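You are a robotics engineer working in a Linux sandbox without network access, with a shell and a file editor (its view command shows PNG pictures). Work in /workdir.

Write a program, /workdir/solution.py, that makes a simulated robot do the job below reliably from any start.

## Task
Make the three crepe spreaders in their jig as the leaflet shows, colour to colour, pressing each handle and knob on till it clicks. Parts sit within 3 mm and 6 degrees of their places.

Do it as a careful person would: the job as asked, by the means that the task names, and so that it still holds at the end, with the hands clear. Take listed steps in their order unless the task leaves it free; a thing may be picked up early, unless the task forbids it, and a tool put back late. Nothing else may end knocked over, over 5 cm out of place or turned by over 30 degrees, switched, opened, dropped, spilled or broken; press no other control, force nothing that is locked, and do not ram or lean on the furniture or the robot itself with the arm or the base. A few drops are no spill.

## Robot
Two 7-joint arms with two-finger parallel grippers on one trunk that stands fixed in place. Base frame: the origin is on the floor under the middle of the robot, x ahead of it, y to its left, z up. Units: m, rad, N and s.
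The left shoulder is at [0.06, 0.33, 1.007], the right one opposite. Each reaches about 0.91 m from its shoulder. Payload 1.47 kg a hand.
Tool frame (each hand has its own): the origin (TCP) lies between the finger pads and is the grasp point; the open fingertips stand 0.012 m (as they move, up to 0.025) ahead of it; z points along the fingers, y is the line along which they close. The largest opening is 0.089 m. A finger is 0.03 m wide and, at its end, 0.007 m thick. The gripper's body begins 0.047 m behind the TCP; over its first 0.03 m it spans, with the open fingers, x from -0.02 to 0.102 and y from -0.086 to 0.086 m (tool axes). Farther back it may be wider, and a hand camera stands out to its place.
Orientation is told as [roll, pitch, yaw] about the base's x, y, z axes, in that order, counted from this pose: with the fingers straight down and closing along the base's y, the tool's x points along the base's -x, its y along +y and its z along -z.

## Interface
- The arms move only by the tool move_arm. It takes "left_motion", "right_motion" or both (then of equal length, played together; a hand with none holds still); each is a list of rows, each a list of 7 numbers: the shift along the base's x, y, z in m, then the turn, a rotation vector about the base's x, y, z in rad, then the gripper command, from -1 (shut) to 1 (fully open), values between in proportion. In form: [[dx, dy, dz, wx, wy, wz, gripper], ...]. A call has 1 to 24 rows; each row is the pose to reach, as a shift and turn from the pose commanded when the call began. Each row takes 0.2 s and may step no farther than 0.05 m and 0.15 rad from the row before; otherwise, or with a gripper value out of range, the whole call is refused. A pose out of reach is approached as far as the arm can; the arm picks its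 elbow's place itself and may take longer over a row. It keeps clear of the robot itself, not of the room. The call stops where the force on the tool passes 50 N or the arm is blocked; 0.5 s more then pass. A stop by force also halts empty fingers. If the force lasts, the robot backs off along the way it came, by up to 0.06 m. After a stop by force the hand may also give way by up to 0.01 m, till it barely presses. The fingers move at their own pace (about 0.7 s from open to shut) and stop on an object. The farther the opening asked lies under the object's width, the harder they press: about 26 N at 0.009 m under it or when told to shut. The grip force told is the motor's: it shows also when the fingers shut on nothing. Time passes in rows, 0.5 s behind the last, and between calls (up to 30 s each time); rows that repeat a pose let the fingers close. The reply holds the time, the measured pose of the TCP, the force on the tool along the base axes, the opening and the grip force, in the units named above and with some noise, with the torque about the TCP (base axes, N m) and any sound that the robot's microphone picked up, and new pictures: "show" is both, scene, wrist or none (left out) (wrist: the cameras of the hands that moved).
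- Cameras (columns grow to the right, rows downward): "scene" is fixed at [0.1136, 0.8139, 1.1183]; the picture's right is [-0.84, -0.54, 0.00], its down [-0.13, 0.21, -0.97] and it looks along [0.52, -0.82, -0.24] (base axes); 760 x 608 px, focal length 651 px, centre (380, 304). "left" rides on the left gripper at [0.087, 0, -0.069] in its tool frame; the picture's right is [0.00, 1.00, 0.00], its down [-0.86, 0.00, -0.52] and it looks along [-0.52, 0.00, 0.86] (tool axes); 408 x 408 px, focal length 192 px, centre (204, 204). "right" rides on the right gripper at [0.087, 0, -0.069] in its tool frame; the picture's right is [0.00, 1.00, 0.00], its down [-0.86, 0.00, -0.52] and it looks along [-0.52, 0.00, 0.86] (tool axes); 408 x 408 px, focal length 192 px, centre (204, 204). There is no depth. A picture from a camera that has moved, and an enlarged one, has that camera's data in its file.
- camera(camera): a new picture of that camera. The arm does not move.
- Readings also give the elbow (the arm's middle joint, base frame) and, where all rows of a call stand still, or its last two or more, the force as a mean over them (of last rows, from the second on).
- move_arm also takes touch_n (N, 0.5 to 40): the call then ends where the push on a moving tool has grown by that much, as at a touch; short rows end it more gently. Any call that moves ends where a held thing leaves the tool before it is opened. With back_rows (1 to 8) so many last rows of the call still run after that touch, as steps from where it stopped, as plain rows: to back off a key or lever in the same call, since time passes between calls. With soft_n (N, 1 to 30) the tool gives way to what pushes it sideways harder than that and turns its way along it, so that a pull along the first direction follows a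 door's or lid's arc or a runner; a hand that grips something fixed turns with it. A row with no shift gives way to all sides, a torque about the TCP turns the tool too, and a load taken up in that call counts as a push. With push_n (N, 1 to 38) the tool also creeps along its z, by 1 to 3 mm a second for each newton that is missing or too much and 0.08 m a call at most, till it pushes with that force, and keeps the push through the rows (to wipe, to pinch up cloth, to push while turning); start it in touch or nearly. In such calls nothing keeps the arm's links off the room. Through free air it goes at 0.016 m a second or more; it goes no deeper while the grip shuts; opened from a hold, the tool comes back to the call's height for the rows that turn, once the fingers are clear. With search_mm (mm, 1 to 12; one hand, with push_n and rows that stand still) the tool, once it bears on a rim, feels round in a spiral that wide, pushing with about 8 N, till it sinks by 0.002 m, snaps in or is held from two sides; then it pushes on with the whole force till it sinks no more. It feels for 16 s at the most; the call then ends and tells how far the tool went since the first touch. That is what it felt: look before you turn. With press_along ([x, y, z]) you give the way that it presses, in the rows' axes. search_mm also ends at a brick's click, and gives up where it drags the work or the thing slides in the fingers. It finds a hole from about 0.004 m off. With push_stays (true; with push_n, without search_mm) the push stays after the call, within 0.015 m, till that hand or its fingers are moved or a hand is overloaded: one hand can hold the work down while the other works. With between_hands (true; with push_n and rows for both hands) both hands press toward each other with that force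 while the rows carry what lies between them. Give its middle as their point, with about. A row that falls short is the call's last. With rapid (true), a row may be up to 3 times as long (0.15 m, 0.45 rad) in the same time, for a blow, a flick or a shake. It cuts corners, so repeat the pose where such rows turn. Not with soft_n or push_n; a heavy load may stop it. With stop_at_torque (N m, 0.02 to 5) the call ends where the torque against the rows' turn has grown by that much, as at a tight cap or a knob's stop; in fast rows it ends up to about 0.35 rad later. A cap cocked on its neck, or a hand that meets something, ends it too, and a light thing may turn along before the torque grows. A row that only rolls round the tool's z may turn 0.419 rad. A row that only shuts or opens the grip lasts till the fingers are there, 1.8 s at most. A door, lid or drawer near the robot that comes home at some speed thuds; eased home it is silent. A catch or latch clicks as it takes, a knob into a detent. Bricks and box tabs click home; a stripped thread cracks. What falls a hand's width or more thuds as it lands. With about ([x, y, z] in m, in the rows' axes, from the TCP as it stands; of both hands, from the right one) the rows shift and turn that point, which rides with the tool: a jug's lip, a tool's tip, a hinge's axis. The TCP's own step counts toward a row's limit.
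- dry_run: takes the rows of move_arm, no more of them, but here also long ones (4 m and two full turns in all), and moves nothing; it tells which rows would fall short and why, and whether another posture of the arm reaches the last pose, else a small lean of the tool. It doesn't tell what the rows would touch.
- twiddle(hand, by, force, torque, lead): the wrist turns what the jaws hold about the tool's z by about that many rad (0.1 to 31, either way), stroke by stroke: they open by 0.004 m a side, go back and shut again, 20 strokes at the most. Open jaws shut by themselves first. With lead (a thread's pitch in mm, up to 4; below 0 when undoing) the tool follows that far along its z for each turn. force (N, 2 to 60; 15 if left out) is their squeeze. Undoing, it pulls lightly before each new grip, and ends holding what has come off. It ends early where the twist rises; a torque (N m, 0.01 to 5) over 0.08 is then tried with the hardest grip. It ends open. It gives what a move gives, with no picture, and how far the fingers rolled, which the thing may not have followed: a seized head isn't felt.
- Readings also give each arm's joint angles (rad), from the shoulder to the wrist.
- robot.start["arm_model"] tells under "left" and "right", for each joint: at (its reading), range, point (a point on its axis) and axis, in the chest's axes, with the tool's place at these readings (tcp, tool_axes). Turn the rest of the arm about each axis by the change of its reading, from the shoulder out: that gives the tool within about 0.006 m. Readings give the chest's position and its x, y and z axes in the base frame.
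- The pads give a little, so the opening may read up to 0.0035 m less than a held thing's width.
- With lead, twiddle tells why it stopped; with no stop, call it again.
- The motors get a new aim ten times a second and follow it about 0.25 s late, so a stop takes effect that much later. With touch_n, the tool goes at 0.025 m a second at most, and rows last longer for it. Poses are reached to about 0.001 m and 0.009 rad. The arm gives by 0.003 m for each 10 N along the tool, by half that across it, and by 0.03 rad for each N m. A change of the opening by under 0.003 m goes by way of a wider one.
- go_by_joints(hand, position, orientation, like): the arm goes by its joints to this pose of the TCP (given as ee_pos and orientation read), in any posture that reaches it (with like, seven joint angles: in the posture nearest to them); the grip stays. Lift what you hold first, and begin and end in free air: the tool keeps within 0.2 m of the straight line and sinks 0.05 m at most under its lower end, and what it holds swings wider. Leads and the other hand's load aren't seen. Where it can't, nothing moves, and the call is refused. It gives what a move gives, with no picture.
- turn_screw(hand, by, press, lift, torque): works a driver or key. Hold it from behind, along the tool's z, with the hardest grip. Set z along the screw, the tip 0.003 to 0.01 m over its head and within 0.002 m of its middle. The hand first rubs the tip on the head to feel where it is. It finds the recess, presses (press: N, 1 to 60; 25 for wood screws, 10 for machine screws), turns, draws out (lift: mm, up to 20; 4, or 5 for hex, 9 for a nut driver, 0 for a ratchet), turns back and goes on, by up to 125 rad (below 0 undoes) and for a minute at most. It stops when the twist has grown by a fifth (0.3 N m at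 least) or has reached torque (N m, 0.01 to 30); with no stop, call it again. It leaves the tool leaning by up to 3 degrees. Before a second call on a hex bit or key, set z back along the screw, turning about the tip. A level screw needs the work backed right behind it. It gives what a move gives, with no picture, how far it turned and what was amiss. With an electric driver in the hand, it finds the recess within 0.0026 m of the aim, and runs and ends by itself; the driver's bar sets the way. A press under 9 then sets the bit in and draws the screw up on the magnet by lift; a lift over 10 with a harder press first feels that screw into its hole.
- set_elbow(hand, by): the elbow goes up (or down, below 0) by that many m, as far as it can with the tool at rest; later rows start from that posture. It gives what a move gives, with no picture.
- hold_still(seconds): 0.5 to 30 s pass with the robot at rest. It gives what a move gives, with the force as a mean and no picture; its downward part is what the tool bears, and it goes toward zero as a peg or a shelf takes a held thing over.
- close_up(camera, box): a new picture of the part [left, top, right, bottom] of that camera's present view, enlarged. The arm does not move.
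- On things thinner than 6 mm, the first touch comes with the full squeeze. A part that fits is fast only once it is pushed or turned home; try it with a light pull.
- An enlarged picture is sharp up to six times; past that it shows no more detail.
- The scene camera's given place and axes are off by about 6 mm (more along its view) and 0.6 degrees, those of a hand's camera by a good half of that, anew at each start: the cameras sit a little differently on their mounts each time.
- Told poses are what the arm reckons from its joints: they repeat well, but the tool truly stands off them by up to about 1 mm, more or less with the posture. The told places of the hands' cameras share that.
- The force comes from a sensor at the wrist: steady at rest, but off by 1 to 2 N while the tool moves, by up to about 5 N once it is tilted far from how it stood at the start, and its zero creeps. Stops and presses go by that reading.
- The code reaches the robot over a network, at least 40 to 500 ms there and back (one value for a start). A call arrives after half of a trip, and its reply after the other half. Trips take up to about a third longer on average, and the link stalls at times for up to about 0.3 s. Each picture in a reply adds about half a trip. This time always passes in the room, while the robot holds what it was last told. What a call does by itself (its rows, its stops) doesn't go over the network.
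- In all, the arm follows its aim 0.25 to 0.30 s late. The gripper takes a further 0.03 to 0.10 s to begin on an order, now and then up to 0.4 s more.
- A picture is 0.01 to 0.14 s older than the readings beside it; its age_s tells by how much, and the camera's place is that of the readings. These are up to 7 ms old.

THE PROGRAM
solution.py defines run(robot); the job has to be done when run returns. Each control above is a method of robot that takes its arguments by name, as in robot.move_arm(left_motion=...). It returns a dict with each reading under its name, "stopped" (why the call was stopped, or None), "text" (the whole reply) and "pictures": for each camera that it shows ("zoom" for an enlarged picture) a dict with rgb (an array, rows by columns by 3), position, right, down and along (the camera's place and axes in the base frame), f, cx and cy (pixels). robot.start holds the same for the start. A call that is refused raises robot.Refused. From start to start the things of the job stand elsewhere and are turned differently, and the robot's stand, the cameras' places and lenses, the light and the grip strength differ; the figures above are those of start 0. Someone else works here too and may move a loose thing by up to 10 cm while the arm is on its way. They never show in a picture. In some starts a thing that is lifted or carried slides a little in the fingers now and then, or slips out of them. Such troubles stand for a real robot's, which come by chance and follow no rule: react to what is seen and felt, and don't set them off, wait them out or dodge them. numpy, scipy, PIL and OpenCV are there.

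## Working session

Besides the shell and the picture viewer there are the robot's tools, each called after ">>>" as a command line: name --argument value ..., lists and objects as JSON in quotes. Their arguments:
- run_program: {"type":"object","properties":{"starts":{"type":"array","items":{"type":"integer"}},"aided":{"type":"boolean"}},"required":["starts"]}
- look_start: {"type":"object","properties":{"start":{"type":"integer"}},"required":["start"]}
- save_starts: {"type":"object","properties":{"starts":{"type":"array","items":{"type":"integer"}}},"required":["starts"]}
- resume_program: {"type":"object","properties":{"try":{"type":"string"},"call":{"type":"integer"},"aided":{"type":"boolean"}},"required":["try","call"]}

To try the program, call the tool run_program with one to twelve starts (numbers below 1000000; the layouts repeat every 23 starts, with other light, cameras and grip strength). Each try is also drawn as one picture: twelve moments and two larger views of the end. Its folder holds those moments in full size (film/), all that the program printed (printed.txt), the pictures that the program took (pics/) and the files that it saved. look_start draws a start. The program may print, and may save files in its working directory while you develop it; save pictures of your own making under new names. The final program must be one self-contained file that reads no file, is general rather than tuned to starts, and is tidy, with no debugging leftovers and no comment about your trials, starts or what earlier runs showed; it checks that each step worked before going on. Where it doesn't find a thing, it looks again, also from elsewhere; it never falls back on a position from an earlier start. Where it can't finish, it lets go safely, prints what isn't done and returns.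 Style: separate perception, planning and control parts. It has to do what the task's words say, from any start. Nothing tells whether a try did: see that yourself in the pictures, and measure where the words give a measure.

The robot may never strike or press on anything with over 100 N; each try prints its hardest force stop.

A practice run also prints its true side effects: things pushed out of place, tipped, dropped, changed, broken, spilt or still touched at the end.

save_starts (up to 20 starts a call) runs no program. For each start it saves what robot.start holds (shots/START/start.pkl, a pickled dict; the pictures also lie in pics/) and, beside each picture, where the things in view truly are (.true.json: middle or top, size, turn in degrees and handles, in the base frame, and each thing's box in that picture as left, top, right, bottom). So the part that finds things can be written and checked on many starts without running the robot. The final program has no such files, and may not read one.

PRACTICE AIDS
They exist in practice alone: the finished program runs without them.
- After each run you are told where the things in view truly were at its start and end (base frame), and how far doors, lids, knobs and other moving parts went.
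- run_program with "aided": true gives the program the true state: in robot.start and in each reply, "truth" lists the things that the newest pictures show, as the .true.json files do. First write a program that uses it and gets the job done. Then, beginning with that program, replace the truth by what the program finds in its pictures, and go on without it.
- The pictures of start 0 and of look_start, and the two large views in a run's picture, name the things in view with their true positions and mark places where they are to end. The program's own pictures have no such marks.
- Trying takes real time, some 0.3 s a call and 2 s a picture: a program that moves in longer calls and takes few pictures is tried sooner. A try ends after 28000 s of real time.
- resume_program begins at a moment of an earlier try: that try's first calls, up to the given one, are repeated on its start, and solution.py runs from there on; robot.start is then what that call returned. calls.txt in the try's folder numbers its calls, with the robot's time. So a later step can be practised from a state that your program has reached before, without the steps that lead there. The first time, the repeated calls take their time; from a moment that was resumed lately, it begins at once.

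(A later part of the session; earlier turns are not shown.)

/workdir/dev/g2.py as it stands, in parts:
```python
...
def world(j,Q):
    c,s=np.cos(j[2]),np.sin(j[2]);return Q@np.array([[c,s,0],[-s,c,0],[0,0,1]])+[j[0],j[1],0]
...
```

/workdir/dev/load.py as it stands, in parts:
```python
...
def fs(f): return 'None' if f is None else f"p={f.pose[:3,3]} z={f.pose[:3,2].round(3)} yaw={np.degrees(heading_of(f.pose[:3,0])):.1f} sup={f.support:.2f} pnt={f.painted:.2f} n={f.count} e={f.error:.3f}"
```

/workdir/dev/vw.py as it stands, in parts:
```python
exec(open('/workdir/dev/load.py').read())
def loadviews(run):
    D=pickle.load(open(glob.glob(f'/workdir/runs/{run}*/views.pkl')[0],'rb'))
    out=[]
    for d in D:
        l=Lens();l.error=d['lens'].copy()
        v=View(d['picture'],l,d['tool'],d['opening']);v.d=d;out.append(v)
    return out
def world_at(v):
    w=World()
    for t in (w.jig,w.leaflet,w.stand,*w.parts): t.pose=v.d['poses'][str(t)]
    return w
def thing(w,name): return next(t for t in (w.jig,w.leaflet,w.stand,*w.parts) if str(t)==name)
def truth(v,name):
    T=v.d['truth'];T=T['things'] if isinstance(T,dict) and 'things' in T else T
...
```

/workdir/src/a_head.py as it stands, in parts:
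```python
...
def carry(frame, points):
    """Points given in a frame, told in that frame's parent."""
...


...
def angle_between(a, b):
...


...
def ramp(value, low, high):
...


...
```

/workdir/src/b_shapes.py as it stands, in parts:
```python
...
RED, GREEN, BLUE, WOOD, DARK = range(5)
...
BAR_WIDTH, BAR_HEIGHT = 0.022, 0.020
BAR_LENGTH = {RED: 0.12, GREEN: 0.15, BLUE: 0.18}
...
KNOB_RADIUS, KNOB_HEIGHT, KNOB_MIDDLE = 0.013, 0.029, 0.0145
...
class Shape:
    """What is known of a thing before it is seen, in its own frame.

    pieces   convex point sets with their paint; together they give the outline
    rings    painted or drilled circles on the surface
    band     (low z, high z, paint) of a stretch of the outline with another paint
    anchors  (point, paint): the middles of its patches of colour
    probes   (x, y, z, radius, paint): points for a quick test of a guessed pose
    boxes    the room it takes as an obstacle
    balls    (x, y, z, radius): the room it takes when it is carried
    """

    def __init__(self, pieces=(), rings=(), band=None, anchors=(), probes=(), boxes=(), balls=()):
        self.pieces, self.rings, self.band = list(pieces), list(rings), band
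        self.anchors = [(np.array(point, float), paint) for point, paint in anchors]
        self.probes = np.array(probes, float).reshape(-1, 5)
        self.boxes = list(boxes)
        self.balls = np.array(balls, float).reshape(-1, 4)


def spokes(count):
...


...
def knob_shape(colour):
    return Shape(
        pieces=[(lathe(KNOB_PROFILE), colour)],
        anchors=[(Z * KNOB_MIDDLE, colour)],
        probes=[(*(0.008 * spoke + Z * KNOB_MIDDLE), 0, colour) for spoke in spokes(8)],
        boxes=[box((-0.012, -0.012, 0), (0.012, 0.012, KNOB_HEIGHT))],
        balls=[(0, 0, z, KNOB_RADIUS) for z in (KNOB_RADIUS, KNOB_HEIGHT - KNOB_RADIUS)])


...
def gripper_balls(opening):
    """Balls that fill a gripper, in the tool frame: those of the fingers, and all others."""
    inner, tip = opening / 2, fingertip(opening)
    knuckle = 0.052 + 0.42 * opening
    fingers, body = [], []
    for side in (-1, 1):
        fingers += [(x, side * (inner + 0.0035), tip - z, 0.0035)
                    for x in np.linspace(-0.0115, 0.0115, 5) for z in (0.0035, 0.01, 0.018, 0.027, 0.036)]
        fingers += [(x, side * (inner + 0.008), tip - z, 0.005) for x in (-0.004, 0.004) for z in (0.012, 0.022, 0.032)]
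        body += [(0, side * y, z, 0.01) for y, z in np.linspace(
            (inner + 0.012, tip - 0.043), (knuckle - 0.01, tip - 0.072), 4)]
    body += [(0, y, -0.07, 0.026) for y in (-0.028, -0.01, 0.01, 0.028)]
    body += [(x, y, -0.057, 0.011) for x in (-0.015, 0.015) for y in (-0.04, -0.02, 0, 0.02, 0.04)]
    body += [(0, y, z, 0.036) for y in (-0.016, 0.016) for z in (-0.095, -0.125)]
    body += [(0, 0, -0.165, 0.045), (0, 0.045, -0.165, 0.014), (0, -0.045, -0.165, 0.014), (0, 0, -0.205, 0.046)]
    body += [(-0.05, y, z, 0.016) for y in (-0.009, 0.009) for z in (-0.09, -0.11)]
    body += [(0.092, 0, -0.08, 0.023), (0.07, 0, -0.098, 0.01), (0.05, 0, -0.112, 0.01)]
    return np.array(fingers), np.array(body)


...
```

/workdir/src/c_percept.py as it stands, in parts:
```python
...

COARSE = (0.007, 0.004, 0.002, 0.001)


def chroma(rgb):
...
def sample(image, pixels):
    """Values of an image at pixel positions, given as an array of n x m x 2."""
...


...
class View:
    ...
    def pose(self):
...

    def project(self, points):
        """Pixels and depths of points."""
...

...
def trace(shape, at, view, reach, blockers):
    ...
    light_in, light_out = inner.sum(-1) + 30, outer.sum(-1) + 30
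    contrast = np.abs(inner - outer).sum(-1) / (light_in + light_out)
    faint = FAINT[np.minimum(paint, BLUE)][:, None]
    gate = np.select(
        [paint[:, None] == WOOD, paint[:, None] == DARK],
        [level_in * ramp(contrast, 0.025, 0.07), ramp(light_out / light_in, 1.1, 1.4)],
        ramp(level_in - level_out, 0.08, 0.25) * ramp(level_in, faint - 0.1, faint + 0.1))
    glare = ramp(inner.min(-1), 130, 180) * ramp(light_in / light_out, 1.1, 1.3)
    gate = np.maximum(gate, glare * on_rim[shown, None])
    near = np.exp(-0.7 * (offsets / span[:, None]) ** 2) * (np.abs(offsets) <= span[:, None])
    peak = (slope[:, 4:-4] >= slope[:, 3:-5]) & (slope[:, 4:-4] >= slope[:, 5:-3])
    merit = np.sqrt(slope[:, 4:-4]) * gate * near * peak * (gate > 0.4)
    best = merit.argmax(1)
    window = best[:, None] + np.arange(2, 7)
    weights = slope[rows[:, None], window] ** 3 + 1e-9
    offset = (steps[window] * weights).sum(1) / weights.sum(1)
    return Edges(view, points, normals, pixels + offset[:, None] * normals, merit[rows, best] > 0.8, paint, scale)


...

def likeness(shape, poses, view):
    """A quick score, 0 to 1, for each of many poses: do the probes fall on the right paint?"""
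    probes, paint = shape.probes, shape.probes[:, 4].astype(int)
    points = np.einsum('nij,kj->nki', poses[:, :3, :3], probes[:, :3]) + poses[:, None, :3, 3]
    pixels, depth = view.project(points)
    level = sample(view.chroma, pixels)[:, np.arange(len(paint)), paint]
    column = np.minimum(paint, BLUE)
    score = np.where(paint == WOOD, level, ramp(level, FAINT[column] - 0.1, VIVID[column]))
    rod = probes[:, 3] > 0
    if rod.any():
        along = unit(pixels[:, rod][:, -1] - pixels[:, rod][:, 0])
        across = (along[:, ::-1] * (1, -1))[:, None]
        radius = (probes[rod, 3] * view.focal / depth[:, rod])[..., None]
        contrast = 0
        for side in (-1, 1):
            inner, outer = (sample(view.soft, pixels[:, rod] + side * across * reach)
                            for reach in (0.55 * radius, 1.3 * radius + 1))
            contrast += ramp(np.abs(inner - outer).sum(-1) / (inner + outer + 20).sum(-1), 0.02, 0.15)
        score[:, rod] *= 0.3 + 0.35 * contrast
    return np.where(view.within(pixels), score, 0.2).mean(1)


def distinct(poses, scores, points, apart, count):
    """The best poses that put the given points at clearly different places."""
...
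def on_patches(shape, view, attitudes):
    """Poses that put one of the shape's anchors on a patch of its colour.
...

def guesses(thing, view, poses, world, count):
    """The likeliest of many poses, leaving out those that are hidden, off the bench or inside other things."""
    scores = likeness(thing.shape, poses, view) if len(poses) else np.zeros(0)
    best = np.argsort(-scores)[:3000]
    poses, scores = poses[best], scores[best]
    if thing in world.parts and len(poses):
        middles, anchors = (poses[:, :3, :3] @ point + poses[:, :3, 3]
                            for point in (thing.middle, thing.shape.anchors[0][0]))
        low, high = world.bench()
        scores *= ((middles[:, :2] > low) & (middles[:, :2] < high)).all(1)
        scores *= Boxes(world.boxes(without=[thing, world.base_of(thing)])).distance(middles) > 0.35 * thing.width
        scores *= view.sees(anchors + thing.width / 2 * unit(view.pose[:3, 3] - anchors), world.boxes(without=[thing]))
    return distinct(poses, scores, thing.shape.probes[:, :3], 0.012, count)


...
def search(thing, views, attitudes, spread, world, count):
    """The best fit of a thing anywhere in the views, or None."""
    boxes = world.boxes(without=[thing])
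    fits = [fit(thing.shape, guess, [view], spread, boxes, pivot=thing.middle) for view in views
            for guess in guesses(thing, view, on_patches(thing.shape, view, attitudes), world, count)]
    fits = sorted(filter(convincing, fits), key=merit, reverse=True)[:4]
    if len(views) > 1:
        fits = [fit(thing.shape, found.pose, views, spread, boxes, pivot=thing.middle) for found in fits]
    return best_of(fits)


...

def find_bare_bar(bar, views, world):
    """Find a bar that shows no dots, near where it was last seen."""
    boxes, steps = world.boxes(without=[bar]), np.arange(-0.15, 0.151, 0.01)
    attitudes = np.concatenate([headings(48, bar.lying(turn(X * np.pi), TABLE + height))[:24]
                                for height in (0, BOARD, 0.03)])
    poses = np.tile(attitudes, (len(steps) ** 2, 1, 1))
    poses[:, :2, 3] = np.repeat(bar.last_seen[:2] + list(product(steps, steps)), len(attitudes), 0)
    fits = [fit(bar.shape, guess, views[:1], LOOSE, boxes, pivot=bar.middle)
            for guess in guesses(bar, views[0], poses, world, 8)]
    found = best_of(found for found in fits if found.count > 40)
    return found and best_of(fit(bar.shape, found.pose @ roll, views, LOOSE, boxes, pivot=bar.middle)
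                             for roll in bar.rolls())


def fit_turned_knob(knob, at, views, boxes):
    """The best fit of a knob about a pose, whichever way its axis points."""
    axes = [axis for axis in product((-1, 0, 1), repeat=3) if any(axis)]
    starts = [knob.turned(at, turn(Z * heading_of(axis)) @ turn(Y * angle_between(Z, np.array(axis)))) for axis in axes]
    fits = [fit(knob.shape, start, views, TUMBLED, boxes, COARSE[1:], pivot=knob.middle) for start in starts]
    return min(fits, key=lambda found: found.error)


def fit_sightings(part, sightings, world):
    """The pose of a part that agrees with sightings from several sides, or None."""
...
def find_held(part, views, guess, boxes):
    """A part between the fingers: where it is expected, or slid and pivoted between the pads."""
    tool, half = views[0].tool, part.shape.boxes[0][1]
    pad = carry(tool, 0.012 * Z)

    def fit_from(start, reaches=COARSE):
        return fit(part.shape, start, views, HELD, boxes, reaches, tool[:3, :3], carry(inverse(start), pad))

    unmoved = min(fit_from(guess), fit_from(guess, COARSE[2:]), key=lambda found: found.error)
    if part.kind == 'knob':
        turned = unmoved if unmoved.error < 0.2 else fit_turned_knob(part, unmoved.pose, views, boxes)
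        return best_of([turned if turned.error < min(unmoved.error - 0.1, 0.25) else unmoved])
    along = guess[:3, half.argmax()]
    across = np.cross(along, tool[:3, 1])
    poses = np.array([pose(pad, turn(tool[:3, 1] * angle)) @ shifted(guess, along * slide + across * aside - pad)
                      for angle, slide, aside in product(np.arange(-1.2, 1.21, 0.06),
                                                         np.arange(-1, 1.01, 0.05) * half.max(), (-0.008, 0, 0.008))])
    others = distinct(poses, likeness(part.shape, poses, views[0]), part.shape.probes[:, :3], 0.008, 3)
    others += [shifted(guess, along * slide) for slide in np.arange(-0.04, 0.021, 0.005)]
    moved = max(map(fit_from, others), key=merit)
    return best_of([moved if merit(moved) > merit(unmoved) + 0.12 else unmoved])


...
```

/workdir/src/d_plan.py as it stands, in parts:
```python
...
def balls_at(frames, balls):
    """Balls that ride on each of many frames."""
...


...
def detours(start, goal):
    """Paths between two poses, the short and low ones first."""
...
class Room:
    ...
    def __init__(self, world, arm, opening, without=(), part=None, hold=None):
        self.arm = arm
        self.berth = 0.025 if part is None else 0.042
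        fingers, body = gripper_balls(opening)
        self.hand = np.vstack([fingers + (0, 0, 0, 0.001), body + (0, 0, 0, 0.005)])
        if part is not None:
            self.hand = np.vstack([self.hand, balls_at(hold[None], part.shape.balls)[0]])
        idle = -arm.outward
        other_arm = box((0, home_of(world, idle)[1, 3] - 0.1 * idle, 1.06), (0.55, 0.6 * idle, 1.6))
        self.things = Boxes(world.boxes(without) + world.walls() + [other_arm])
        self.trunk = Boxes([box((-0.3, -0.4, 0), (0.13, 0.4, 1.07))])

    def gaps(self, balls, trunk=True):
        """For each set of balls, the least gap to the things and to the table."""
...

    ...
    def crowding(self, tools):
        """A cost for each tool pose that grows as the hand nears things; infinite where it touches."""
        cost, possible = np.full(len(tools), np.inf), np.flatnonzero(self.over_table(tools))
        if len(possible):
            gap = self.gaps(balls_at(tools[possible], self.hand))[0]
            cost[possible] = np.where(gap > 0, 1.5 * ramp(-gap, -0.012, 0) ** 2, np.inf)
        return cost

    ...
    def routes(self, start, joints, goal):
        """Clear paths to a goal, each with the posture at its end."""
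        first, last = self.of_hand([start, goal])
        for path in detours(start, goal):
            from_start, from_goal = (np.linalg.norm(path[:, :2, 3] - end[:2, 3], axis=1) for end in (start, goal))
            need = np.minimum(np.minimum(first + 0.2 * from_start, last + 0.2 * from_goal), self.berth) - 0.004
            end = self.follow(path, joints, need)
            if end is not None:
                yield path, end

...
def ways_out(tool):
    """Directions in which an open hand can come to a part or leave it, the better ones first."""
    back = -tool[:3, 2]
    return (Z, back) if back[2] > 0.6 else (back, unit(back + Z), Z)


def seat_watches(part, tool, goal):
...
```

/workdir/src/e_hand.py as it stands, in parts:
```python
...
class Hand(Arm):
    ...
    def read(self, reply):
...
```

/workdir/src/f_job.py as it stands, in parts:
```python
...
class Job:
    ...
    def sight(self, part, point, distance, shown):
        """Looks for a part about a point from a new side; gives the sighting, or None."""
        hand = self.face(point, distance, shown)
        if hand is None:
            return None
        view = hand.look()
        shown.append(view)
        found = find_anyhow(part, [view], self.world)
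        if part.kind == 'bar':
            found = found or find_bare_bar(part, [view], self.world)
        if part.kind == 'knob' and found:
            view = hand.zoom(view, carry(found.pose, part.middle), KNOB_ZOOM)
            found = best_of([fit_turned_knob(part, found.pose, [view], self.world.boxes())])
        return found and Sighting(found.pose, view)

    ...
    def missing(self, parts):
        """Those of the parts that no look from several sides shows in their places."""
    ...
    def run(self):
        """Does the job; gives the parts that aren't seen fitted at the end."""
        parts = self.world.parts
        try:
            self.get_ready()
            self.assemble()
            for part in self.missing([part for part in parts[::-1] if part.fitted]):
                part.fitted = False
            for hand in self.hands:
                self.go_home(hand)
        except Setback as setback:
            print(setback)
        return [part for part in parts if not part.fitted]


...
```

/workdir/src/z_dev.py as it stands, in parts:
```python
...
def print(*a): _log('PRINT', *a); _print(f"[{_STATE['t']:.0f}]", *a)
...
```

View /tmp/a.png

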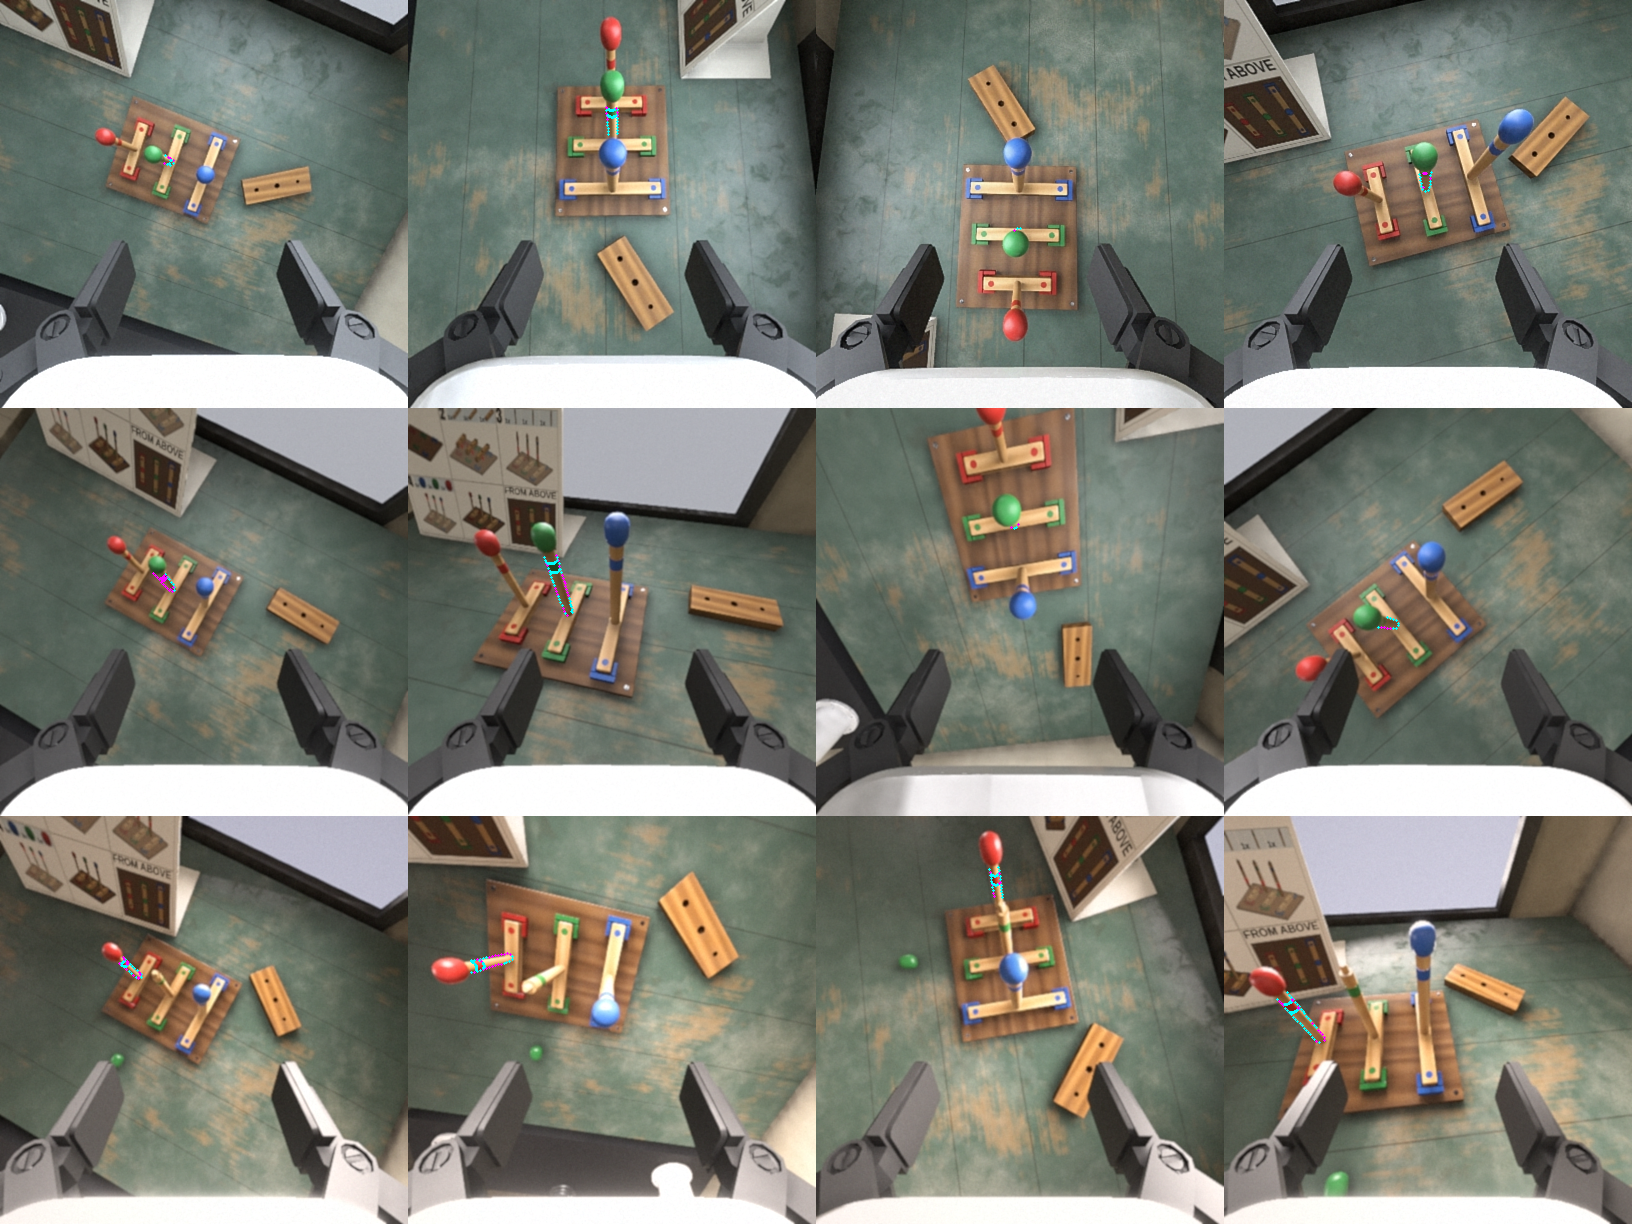

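```bash
cd /workdir && export OMP_NUM_THREADS=1 OPENBLAS_NUM_THREADS=1 && python3 - <<'E'
def sub(p,*pairs):
    s=open(p).read()
    for a,b in pairs:
        assert s.count(a)==1,(p,a,s.count(a))
        s=s.replace(a,b)
    open(p,'w').write(s)
sub('src/b_shapes.py',
('''    balls    (x, y, z, radius): the room it takes when it is carried
    """

    def __init__(self, pieces=(), rings=(), band=None, anchors=(), probes=(), boxes=(), balls=()):
        self.pieces, self.rings, self.band = list(pieces), list(rings), band
''','''    balls    (x, y, z, radius): the room it takes when it is carried
    glossy   whether its rim, seen from close by, mirrors the room and shows no colour of its own
    """

    def __init__(self, pieces=(), rings=(), band=None, anchors=(), probes=(), boxes=(), balls=(), glossy=False):
        self.pieces, self.rings, self.band, self.glossy = list(pieces), list(rings), band, glossy
'''),
('''for z in (KNOB_RADIUS, KNOB_HEIGHT - KNOB_RADIUS)])''','''for z in (KNOB_RADIUS, KNOB_HEIGHT - KNOB_RADIUS)],
        glossy=True)'''),
('''        fingers += [(x, side * (inner + 0.008)''','''        fingers += [(x, side * (inner + y), tip - 0.001, 0.001) for x in (-0.014, 0.014) for y in (0.001, 0.006)]
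        fingers += [(x, side * (inner + 0.008)'''))
sub('src/c_percept.py',
('''    gate = np.maximum(gate, glare * on_rim[shown, None])
''','''    gate = np.maximum(gate, glare * on_rim[shown, None])
    if shape.glossy and scale.min() > CLOSE_BY:
        gate = np.maximum(gate, 0.8 * ramp(contrast, 0.02, 0.08))
'''),
('''COARSE = (0.007, 0.004, 0.002, 0.001)
''','''COARSE = (0.007, 0.004, 0.002, 0.001)
CLOSE_BY = 5000  # pixels per metre
'''),
('''def likeness(shape, poses, view):''','''def likeness(probes, poses, view):'''),
('''    probes, paint = shape.probes, shape.probes[:, 4].astype(int)''','''    paint = probes[:, 4].astype(int)'''),
('''def guesses(thing, view, poses, world, count):''','''def guesses(thing, probes, view, poses, world, count):'''),
('''likeness(thing.shape, poses, view) if''','''likeness(probes, poses, view) if'''),
('''distinct(poses, scores, thing.shape.probes[:, :3], 0.012, count)''','''distinct(poses, scores, probes[:, :3], 0.012, count)'''),
('''guesses(thing, view, on_patches(thing.shape, view, attitudes), world, count)]''','''guesses(thing, thing.shape.probes, view, on_patches(thing.shape, view, attitudes), world, count)]'''),
('''def find_bare_bar(bar, views, world):
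    """Find a bar that shows no dots, near where it was last seen."""
    boxes, steps = world.boxes(without=[bar]), np.arange(-0.15, 0.151, 0.01)
''','''def find_bare_bar(bar, views, world, near):
    """Find a bar that shows no dots, close to a point."""
    boxes, steps = world.boxes(without=[bar]), np.arange(-0.15, 0.151, 0.008)
    spine = np.array([(x, 0, -BAR_HEIGHT / 2, 0.0125, WOOD)
                      for x in np.linspace(-1, 1, 8) * (BAR_LENGTH[bar.colour] / 2 - 0.006)])
'''),
('''np.repeat(bar.last_seen[:2] + list''','''np.repeat(near[:2] + list'''),
('''guesses(bar, views[0], poses, world, 8)]''','''guesses(bar, spine, views[0], poses, world, 8)]'''),
('''likeness(part.shape, poses, views[0])''','''likeness(part.shape.probes, poses, views[0])'''),
('''def fit_turned_knob(''','''def lacks_hole(at, view):
    """Whether a knob's base would face the camera, and yet no hole shows in it."""
    hole, face = (sample(view.soft, view.project(carry(at, spokes(12) * radius))[0][None]).sum(-1)
                  for radius in (0.002, 0.0075))
    return angle_between(view.pose[:3, 3] - at[:3, 3], -at[:3, 2]) < 0.9 and hole.min() > 0.7 * np.median(face)


def fit_turned_knob('''),
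('''    return min(fits, key=lambda found: found.error)


def fit_sightings''','''    return min(fits, key=lambda found: found.error + 0.3 * any(lacks_hole(found.pose, view) for view in views))


def fit_sightings'''))
sub('src/d_plan.py',
('''        self.berth = 0.025 if part is None else 0.042
''','''        # A held part may slide in the fingers, so it is given a wider berth where there is one.
        self.berths = (0.025,) if part is None else (0.042, 0.025)
'''),
('''        for path in detours(start, goal):
            from_start''','''        for berth, path in product(self.berths, detours(start, goal)):
            from_start'''),
("self.berth) - 0.004","berth) - 0.004"),
('''            gap = self.gaps(balls_at(tools[possible], self.hand))[0]
            cost[possible] = np.where(gap > 0, 1.5 * ramp(-gap, -0.012, 0) ** 2, np.inf)''',
'''            gap, height = self.gaps(balls_at(tools[possible], self.hand))
            tight = 1.5 * ramp(-gap, -0.012, 0) ** 2 + 1.5 * ramp(-np.minimum(gap, height), -0.002, 0)
            cost[possible] = np.where(gap > 0, tight, np.inf)'''),
('''    back = -tool[:3, 2]
''','''    back = -tool[:3, 2]
    if abs(tool[2, 1]) > 0.15:
        return (back,)
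'''))
sub('src/f_job.py',
("find_bare_bar(part, [view], self.world)","find_bare_bar(part, [view], self.world, point)"),
('''            for part in self.missing([part for part in parts[::-1] if part.fitted]):''',
'''            # A knob hides its handle, and can't be in its place without it.
            for part in self.missing([part for part in parts[::-1] if part.fitted and part.kind != 'handle']):'''))
E
cat > dev/hk.py <<'E'
exec(open('/workdir/dev/vw.py').read())
# hk.py RUN...: replay held-knob zooms
rows=[]
for run in sys.argv[1:]:
    V=loadviews(run)
    for i,v in enumerate(V):
        if 'knob' not in v.d['part'] or v.focal<250 or V[i-1].focal>250: continue
        w=world_at(v);p=thing(w,v.d['part']);t=truth(v,v.d['part'])
        if t is None: continue
        g=v.tool@v.d['hold'];gt=np.degrees(angle_between(g[:3,2],Z))
        if abs(gt-t['tilt'])>25: continue
        f=find_held(p,[v],g,w.boxes([p]))
        e=lambda at:((carry(at,p.middle)-t['centre'])*1000).round(1)
        if f: rows.append((f.support,f.error,*e(f.pose),np.degrees(angle_between(f.pose[:3,2],Z))-t['tilt']))
        if not f or f.error>.3 or abs(rows[-1][-1])>6 or np.abs(e(f.pose)).max()>3:
            print(run,i,p,'guess',e(g),'fit',f and (e(f.pose),f.pose[:3,2].round(2),round(f.support,2),round(f.error,2)),'tilt',t['tilt'])
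rows=np.array(rows);print(len(rows));print(np.percentile(rows,[0,5,50,95,100],axis=0).round(2))
E
time python3 dev/hk.py $(ls runs | grep -E "^01[34]")
```

```text
014_start51 126 green knob guess [ 1.5  1.2 -2.2] fit (array([ 2.6,  0.5, -1. ]), array([ 1.  ,  0.  , -0.01]), np.float64(0.95), np.float64(0.22)) tilt 97
014_start51 144 green knob guess [-2.7  0.1 -3.4] fit (array([-0.2, -0.7, -0.1]), array([ 1.,  0., -0.]), np.float64(0.95), np.float64(0.22)) tilt 97
158
[[ 0.87  0.04 -2.4  -2.7  -2.9  -6.88]
 [ 0.91  0.05 -1.41 -1.62 -2.12 -1.76]
 [ 0.99  0.12  0.    0.15 -0.9  -0.02]
 [ 1.    0.22  2.02  1.82  0.13  1.01]
 [ 1.    0.3   2.6   2.3   0.5   1.4 ]]
real	0m33.034s
user	0m29.433s
sys	0m3.374s
```

```bash
cd /workdir && export OMP_NUM_THREADS=1 OPENBLAS_NUM_THREADS=1 && cat > /tmp/t1.py <<'E'
exec(open('/workdir/dev/vw.py').read())
for run in ('013_start41','013_start42','013_start43','014_start46','014_start48','014_start51'):
    V=loadviews(run);out=[]
    for i,v in enumerate(V):
        if v.d['part']!='None' or v.focal<250: continue
        w=world_at(v)
        for k in w.knobs.values():
            t=truth(v,str(k))
            if k.pose is None and t and np.abs(v.project(np.array(t['centre']))[0]-204).max()<60:
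                f=fit_turned_knob(k,pose(np.array(t['centre'])-Z*.012),[v],w.boxes())
                out.append(f"{t['tilt']}:{np.degrees(angle_between(f.pose[:3,2],Z)):.0f}({f.error:.2f})")
    print(run,*out)
V=loadviews('014_start53')
for i in range(23,34):
    v=V[i];w=world_at(v);bar=thing(w,'red bar');t=truth(v,'red bar');t0=time.time()
    f=find_bare_bar(bar,[v],w,np.array([.6366,.11,.8]));print(i,t and t['centre'],f and carry(f.pose,bar.middle),fs(f),round(time.time()-t0,1))
E
python3 /tmp/t1.py;  grep -E "PRINT|PICK|fit_sight|SET_DOWN" runs/014_start53/log.txt | sed -e 's/array(//g; s/  */ /g; s/p=\[[^]]*\] z=/z=/' | cut -c1-150
```

```text
013_start41 0:1(0.07) 0:3(0.03)
013_start42 92:92(0.11) 92:92(0.10)
013_start43 97:127(0.17) 97:71(0.14)
014_start46 0:8(0.08) 0:2(0.13) 97:97(0.06) 97:97(0.04) 97:95(0.12) 97:69(0.19) 97:97(0.06) 97:97(0.05) 0:2(0.15) 0:2(0.08) 0:1(0.13) 0:3(0.11) 97:97(0.07) 97:97(0.04) 97:95(0.12) 97:96(0.07) 97:94(0.10) 97:97(0.09) 97:95(0.24) 97:65(0.18)
014_start48 0:6(0.19) 0:2(0.13) 97:88(0.12) 97:84(0.20)
014_start51 0:6(0.15) 0:5(0.18) 97:68(0.17) 97:88(0.23) 97:90(0.14) 97:92(0.27) 97:96(0.17) 97:97(0.11) 0:1(0.13) 0:2(0.14) 97:92(0.16) 97:97(0.10) 97:97(0.10) 97:69(0.17) 97:96(0.10) 97:91(0.09) 90:90(0.08) 90:89(0.07) 97:96(0.09) 97:91(0.09) 97:96(0.20) 97:97(0.12) 97:92(0.14) 97:97(0.11) 97:90(0.17) 97:97(0.10) 97:92(0.15) 97:97(0.10) 90:90(0.12) 90:90(0.13)
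23 [0.643, 0.058, 0.762] [0.5337 0.069  0.7852] p=[0.5359 0.0689 0.7755] z=[ 0.217 -0.007 -0.976] yaw=89.8 sup=0.87 pnt=0.72 n=68 e=0.274 1.0
24 [0.643, 0.058, 0.762] [0.6431 0.0577 0.7587] p=[0.6428 0.0563 0.7488] z=[-0.031 -0.139 -0.99 ] yaw=-1.1 sup=0.96 pnt=0.81 n=48 e=0.123 1.0
25 [0.643, 0.058, 0.762] [0.6422 0.0589 0.76  ] p=[0.6422 0.058  0.7501] z=[-0.001 -0.094 -0.996] yaw=-0.9 sup=1.00 pnt=0.85 n=59 e=0.084 1.0
26 [0.643, 0.058, 0.762] [0.6434 0.0587 0.7589] p=[0.6432 0.0583 0.7489] z=[-0.023 -0.041 -0.999] yaw=-1.0 sup=1.00 pnt=0.85 n=73 e=0.077 1.0
27 [0.643, 0.058, 0.762] [0.6454 0.0591 0.7593] p=[0.6453 0.0588 0.7493] z=[-0.006 -0.023 -1.   ] yaw=-1.2 sup=0.98 pnt=0.83 n=46 e=0.174 1.0
28 [0.643, 0.058, 0.762] [0.6431 0.0601 0.7576] p=[0.6434 0.0701 0.7575] z=[ 0.031  1.    -0.004] yaw=-1.8 sup=0.98 pnt=0.83 n=54 e=0.105 1.0
29 [0.643, 0.058, 0.762] [0.5487 0.107  0.7777] p=[0.5487 0.1085 0.7678] z=[-0.009  0.15  -0.989] yaw=87.5 sup=0.78 pnt=0.63 n=45 e=0.425 1.0
30 [0.643, 0.058, 0.762] None None 0.9
31 [0.643, 0.058, 0.762] [0.6442 0.0565 0.7641] p=[0.6449 0.0664 0.7626] z=[ 0.067  0.987 -0.146] yaw=-3.3 sup=0.96 pnt=0.81 n=45 e=0.165 1.0
32 [0.643, 0.058, 0.762] None None 0.9
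33 [0.643, 0.058, 0.762] None None 0.9
[ 150.0] PICK red bar ('right', [1.56, 0.5 ]), [ 0.0029, -0. , 0.0112]), 0.042, [ 0.5 , 0.57, 0.46, 1.2 , 0.09, 1.03, -0.74])) (0.4s)
[ 189.4] PRINT red bar: it slipped out
[ 213.2] fit_sightings red bar ([0.6325, 0.16 , 0.762 ]), [-0.036, 0.028, 0.999])) TRUE c=[0.632, 0.159, 0.762] tilt=0
[ 213.2] PICK red bar ('right', [1.14, 0.49]), [-0.0029, 0. , 0.0112]), 0.042, [ 0.49, 0.7 , 0.31, 0.98, -0.03, 1.02, -0.46])) (1.1s)
[ 235.7] PRINT red bar: it slipped out
[ 434.8] PRINT red bar: it wasn't found
[ 434.8] PICK green bar ('left', [1.35, 0.5 ]), [ 0.0029, -0. , 0.0112]), 0.042, [ 2.02, 0.59, -2.08, 2.11, 0.04, 1.18, 1.24])) (0.4s)
[ 505.9] PICK blue bar ('left', [1.34, 0.5 ]), [ 0.0029, -0. , 0.0112]), 0.042, [ 0.59, 0.45, -0.62, 1.36, -0.24, 1.3 , 1.41])) (0.8s)
[ 740.2] PRINT red bar: it wasn't found
[ 836.8] fit_sightings red bar ([0.6452, 0.074 , 0.7635]), [-0.035, -0.977, -0.212])) TRUE c=[0.645, 0.072, 0.762] tilt=180
[ 836.8] PICK red bar None (0.0s)
[ 836.8] PICK red bar None (0.8s)
[ 836.8] PICK red bar ('left', [-0.04, -0. ]), [ 0. , 0.02, -0.01]), 0.03, [ 0.57, 0.58, -0.07, 0.97, -0.15, 1.69, 0.46])) (0.7s)
[ 860.3] SET_DOWN
[ 899.3] PRINT Not done: red bar, red handle, green handle, blue handle, red knob, green knob, blue knob
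```

```bash
cd /workdir && export OMP_NUM_THREADS=1 OPENBLAS_NUM_THREADS=1 && cat > /tmp/t1.py <<'E'
exec(open('/workdir/dev/vw.py').read())
L=lacks_hole
S=[]
for run in ('013_start41','013_start42','013_start43','014_start46','014_start48','014_start51'):
    V=loadviews(run);out=[]
    for i,v in enumerate(V):
        if v.d['part']!='None' or v.focal<250: continue
        w=world_at(v)
        for k in w.knobs.values():
            t=truth(v,str(k))
            if k.pose is None and t and np.abs(v.project(np.array(t['centre']))[0]-204).max()<60: S.append((v,w,k,t))
S=S[:40]
for cb,lh in ((5000,L),(7000,L),(7000,lambda a,v:False)):
    CLOSE_BY=cb;lacks_hole=lh;out=[]
    for a,b in zip(S[::2],S[1::2]):
        v,w,k,t=a;r=[]
        for vs in ([a[0]],[b[0]],[a[0],b[0]]):
            f=fit_turned_knob(k,pose(np.array(t['centre'])-Z*.012),vs,w.boxes());r.append(np.degrees(angle_between(f.pose[:3,2],Z))-t['tilt'])
        out.append('%.0f/%.0f/%.0f'%tuple(r))
    print(cb,*out)
E
time python3 /tmp/t1.py
```

```text
5000 1/3/2 -0/-0/-2 30/-26/-26 8/2/1 0/-0/-0 -2/-28/-1 0/0/0 2/2/1 1/3/1 0/0/-0 -2/-1/-1 -3/0/-1 -2/-32/-1 6/2/3 -9/-13/1 6/5/2 -29/-9/-28 -7/-5/-9 -1/-0/0 1/2/2
7000 1/3/2 -0/-0/-2 30/-0/-26 8/2/1 0/-0/-0 -2/0/-1 0/0/0 2/2/1 1/2/2 0/0/-0 -2/-0/-0 -3/-0/-1 -2/-1/-1 6/2/1 -9/-14/1 6/5/2 -29/-27/-3 -7/-0/-4 -1/-0/0 1/2/2
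7000 1/177/2 -0/-0/-2 30/-0/-26 8/178/179 0/-0/-0 -2/0/-1 0/0/0 2/178/1 177/178/178 0/0/-0 -2/-0/-0 -3/-0/-1 -2/-1/-1 178/178/178 -9/-14/1 178/179/177 -29/-27/-3 -7/-0/-4 -1/-0/0 178/2/2
real	2m19.085s
user	2m14.803s
sys	0m3.497s
```

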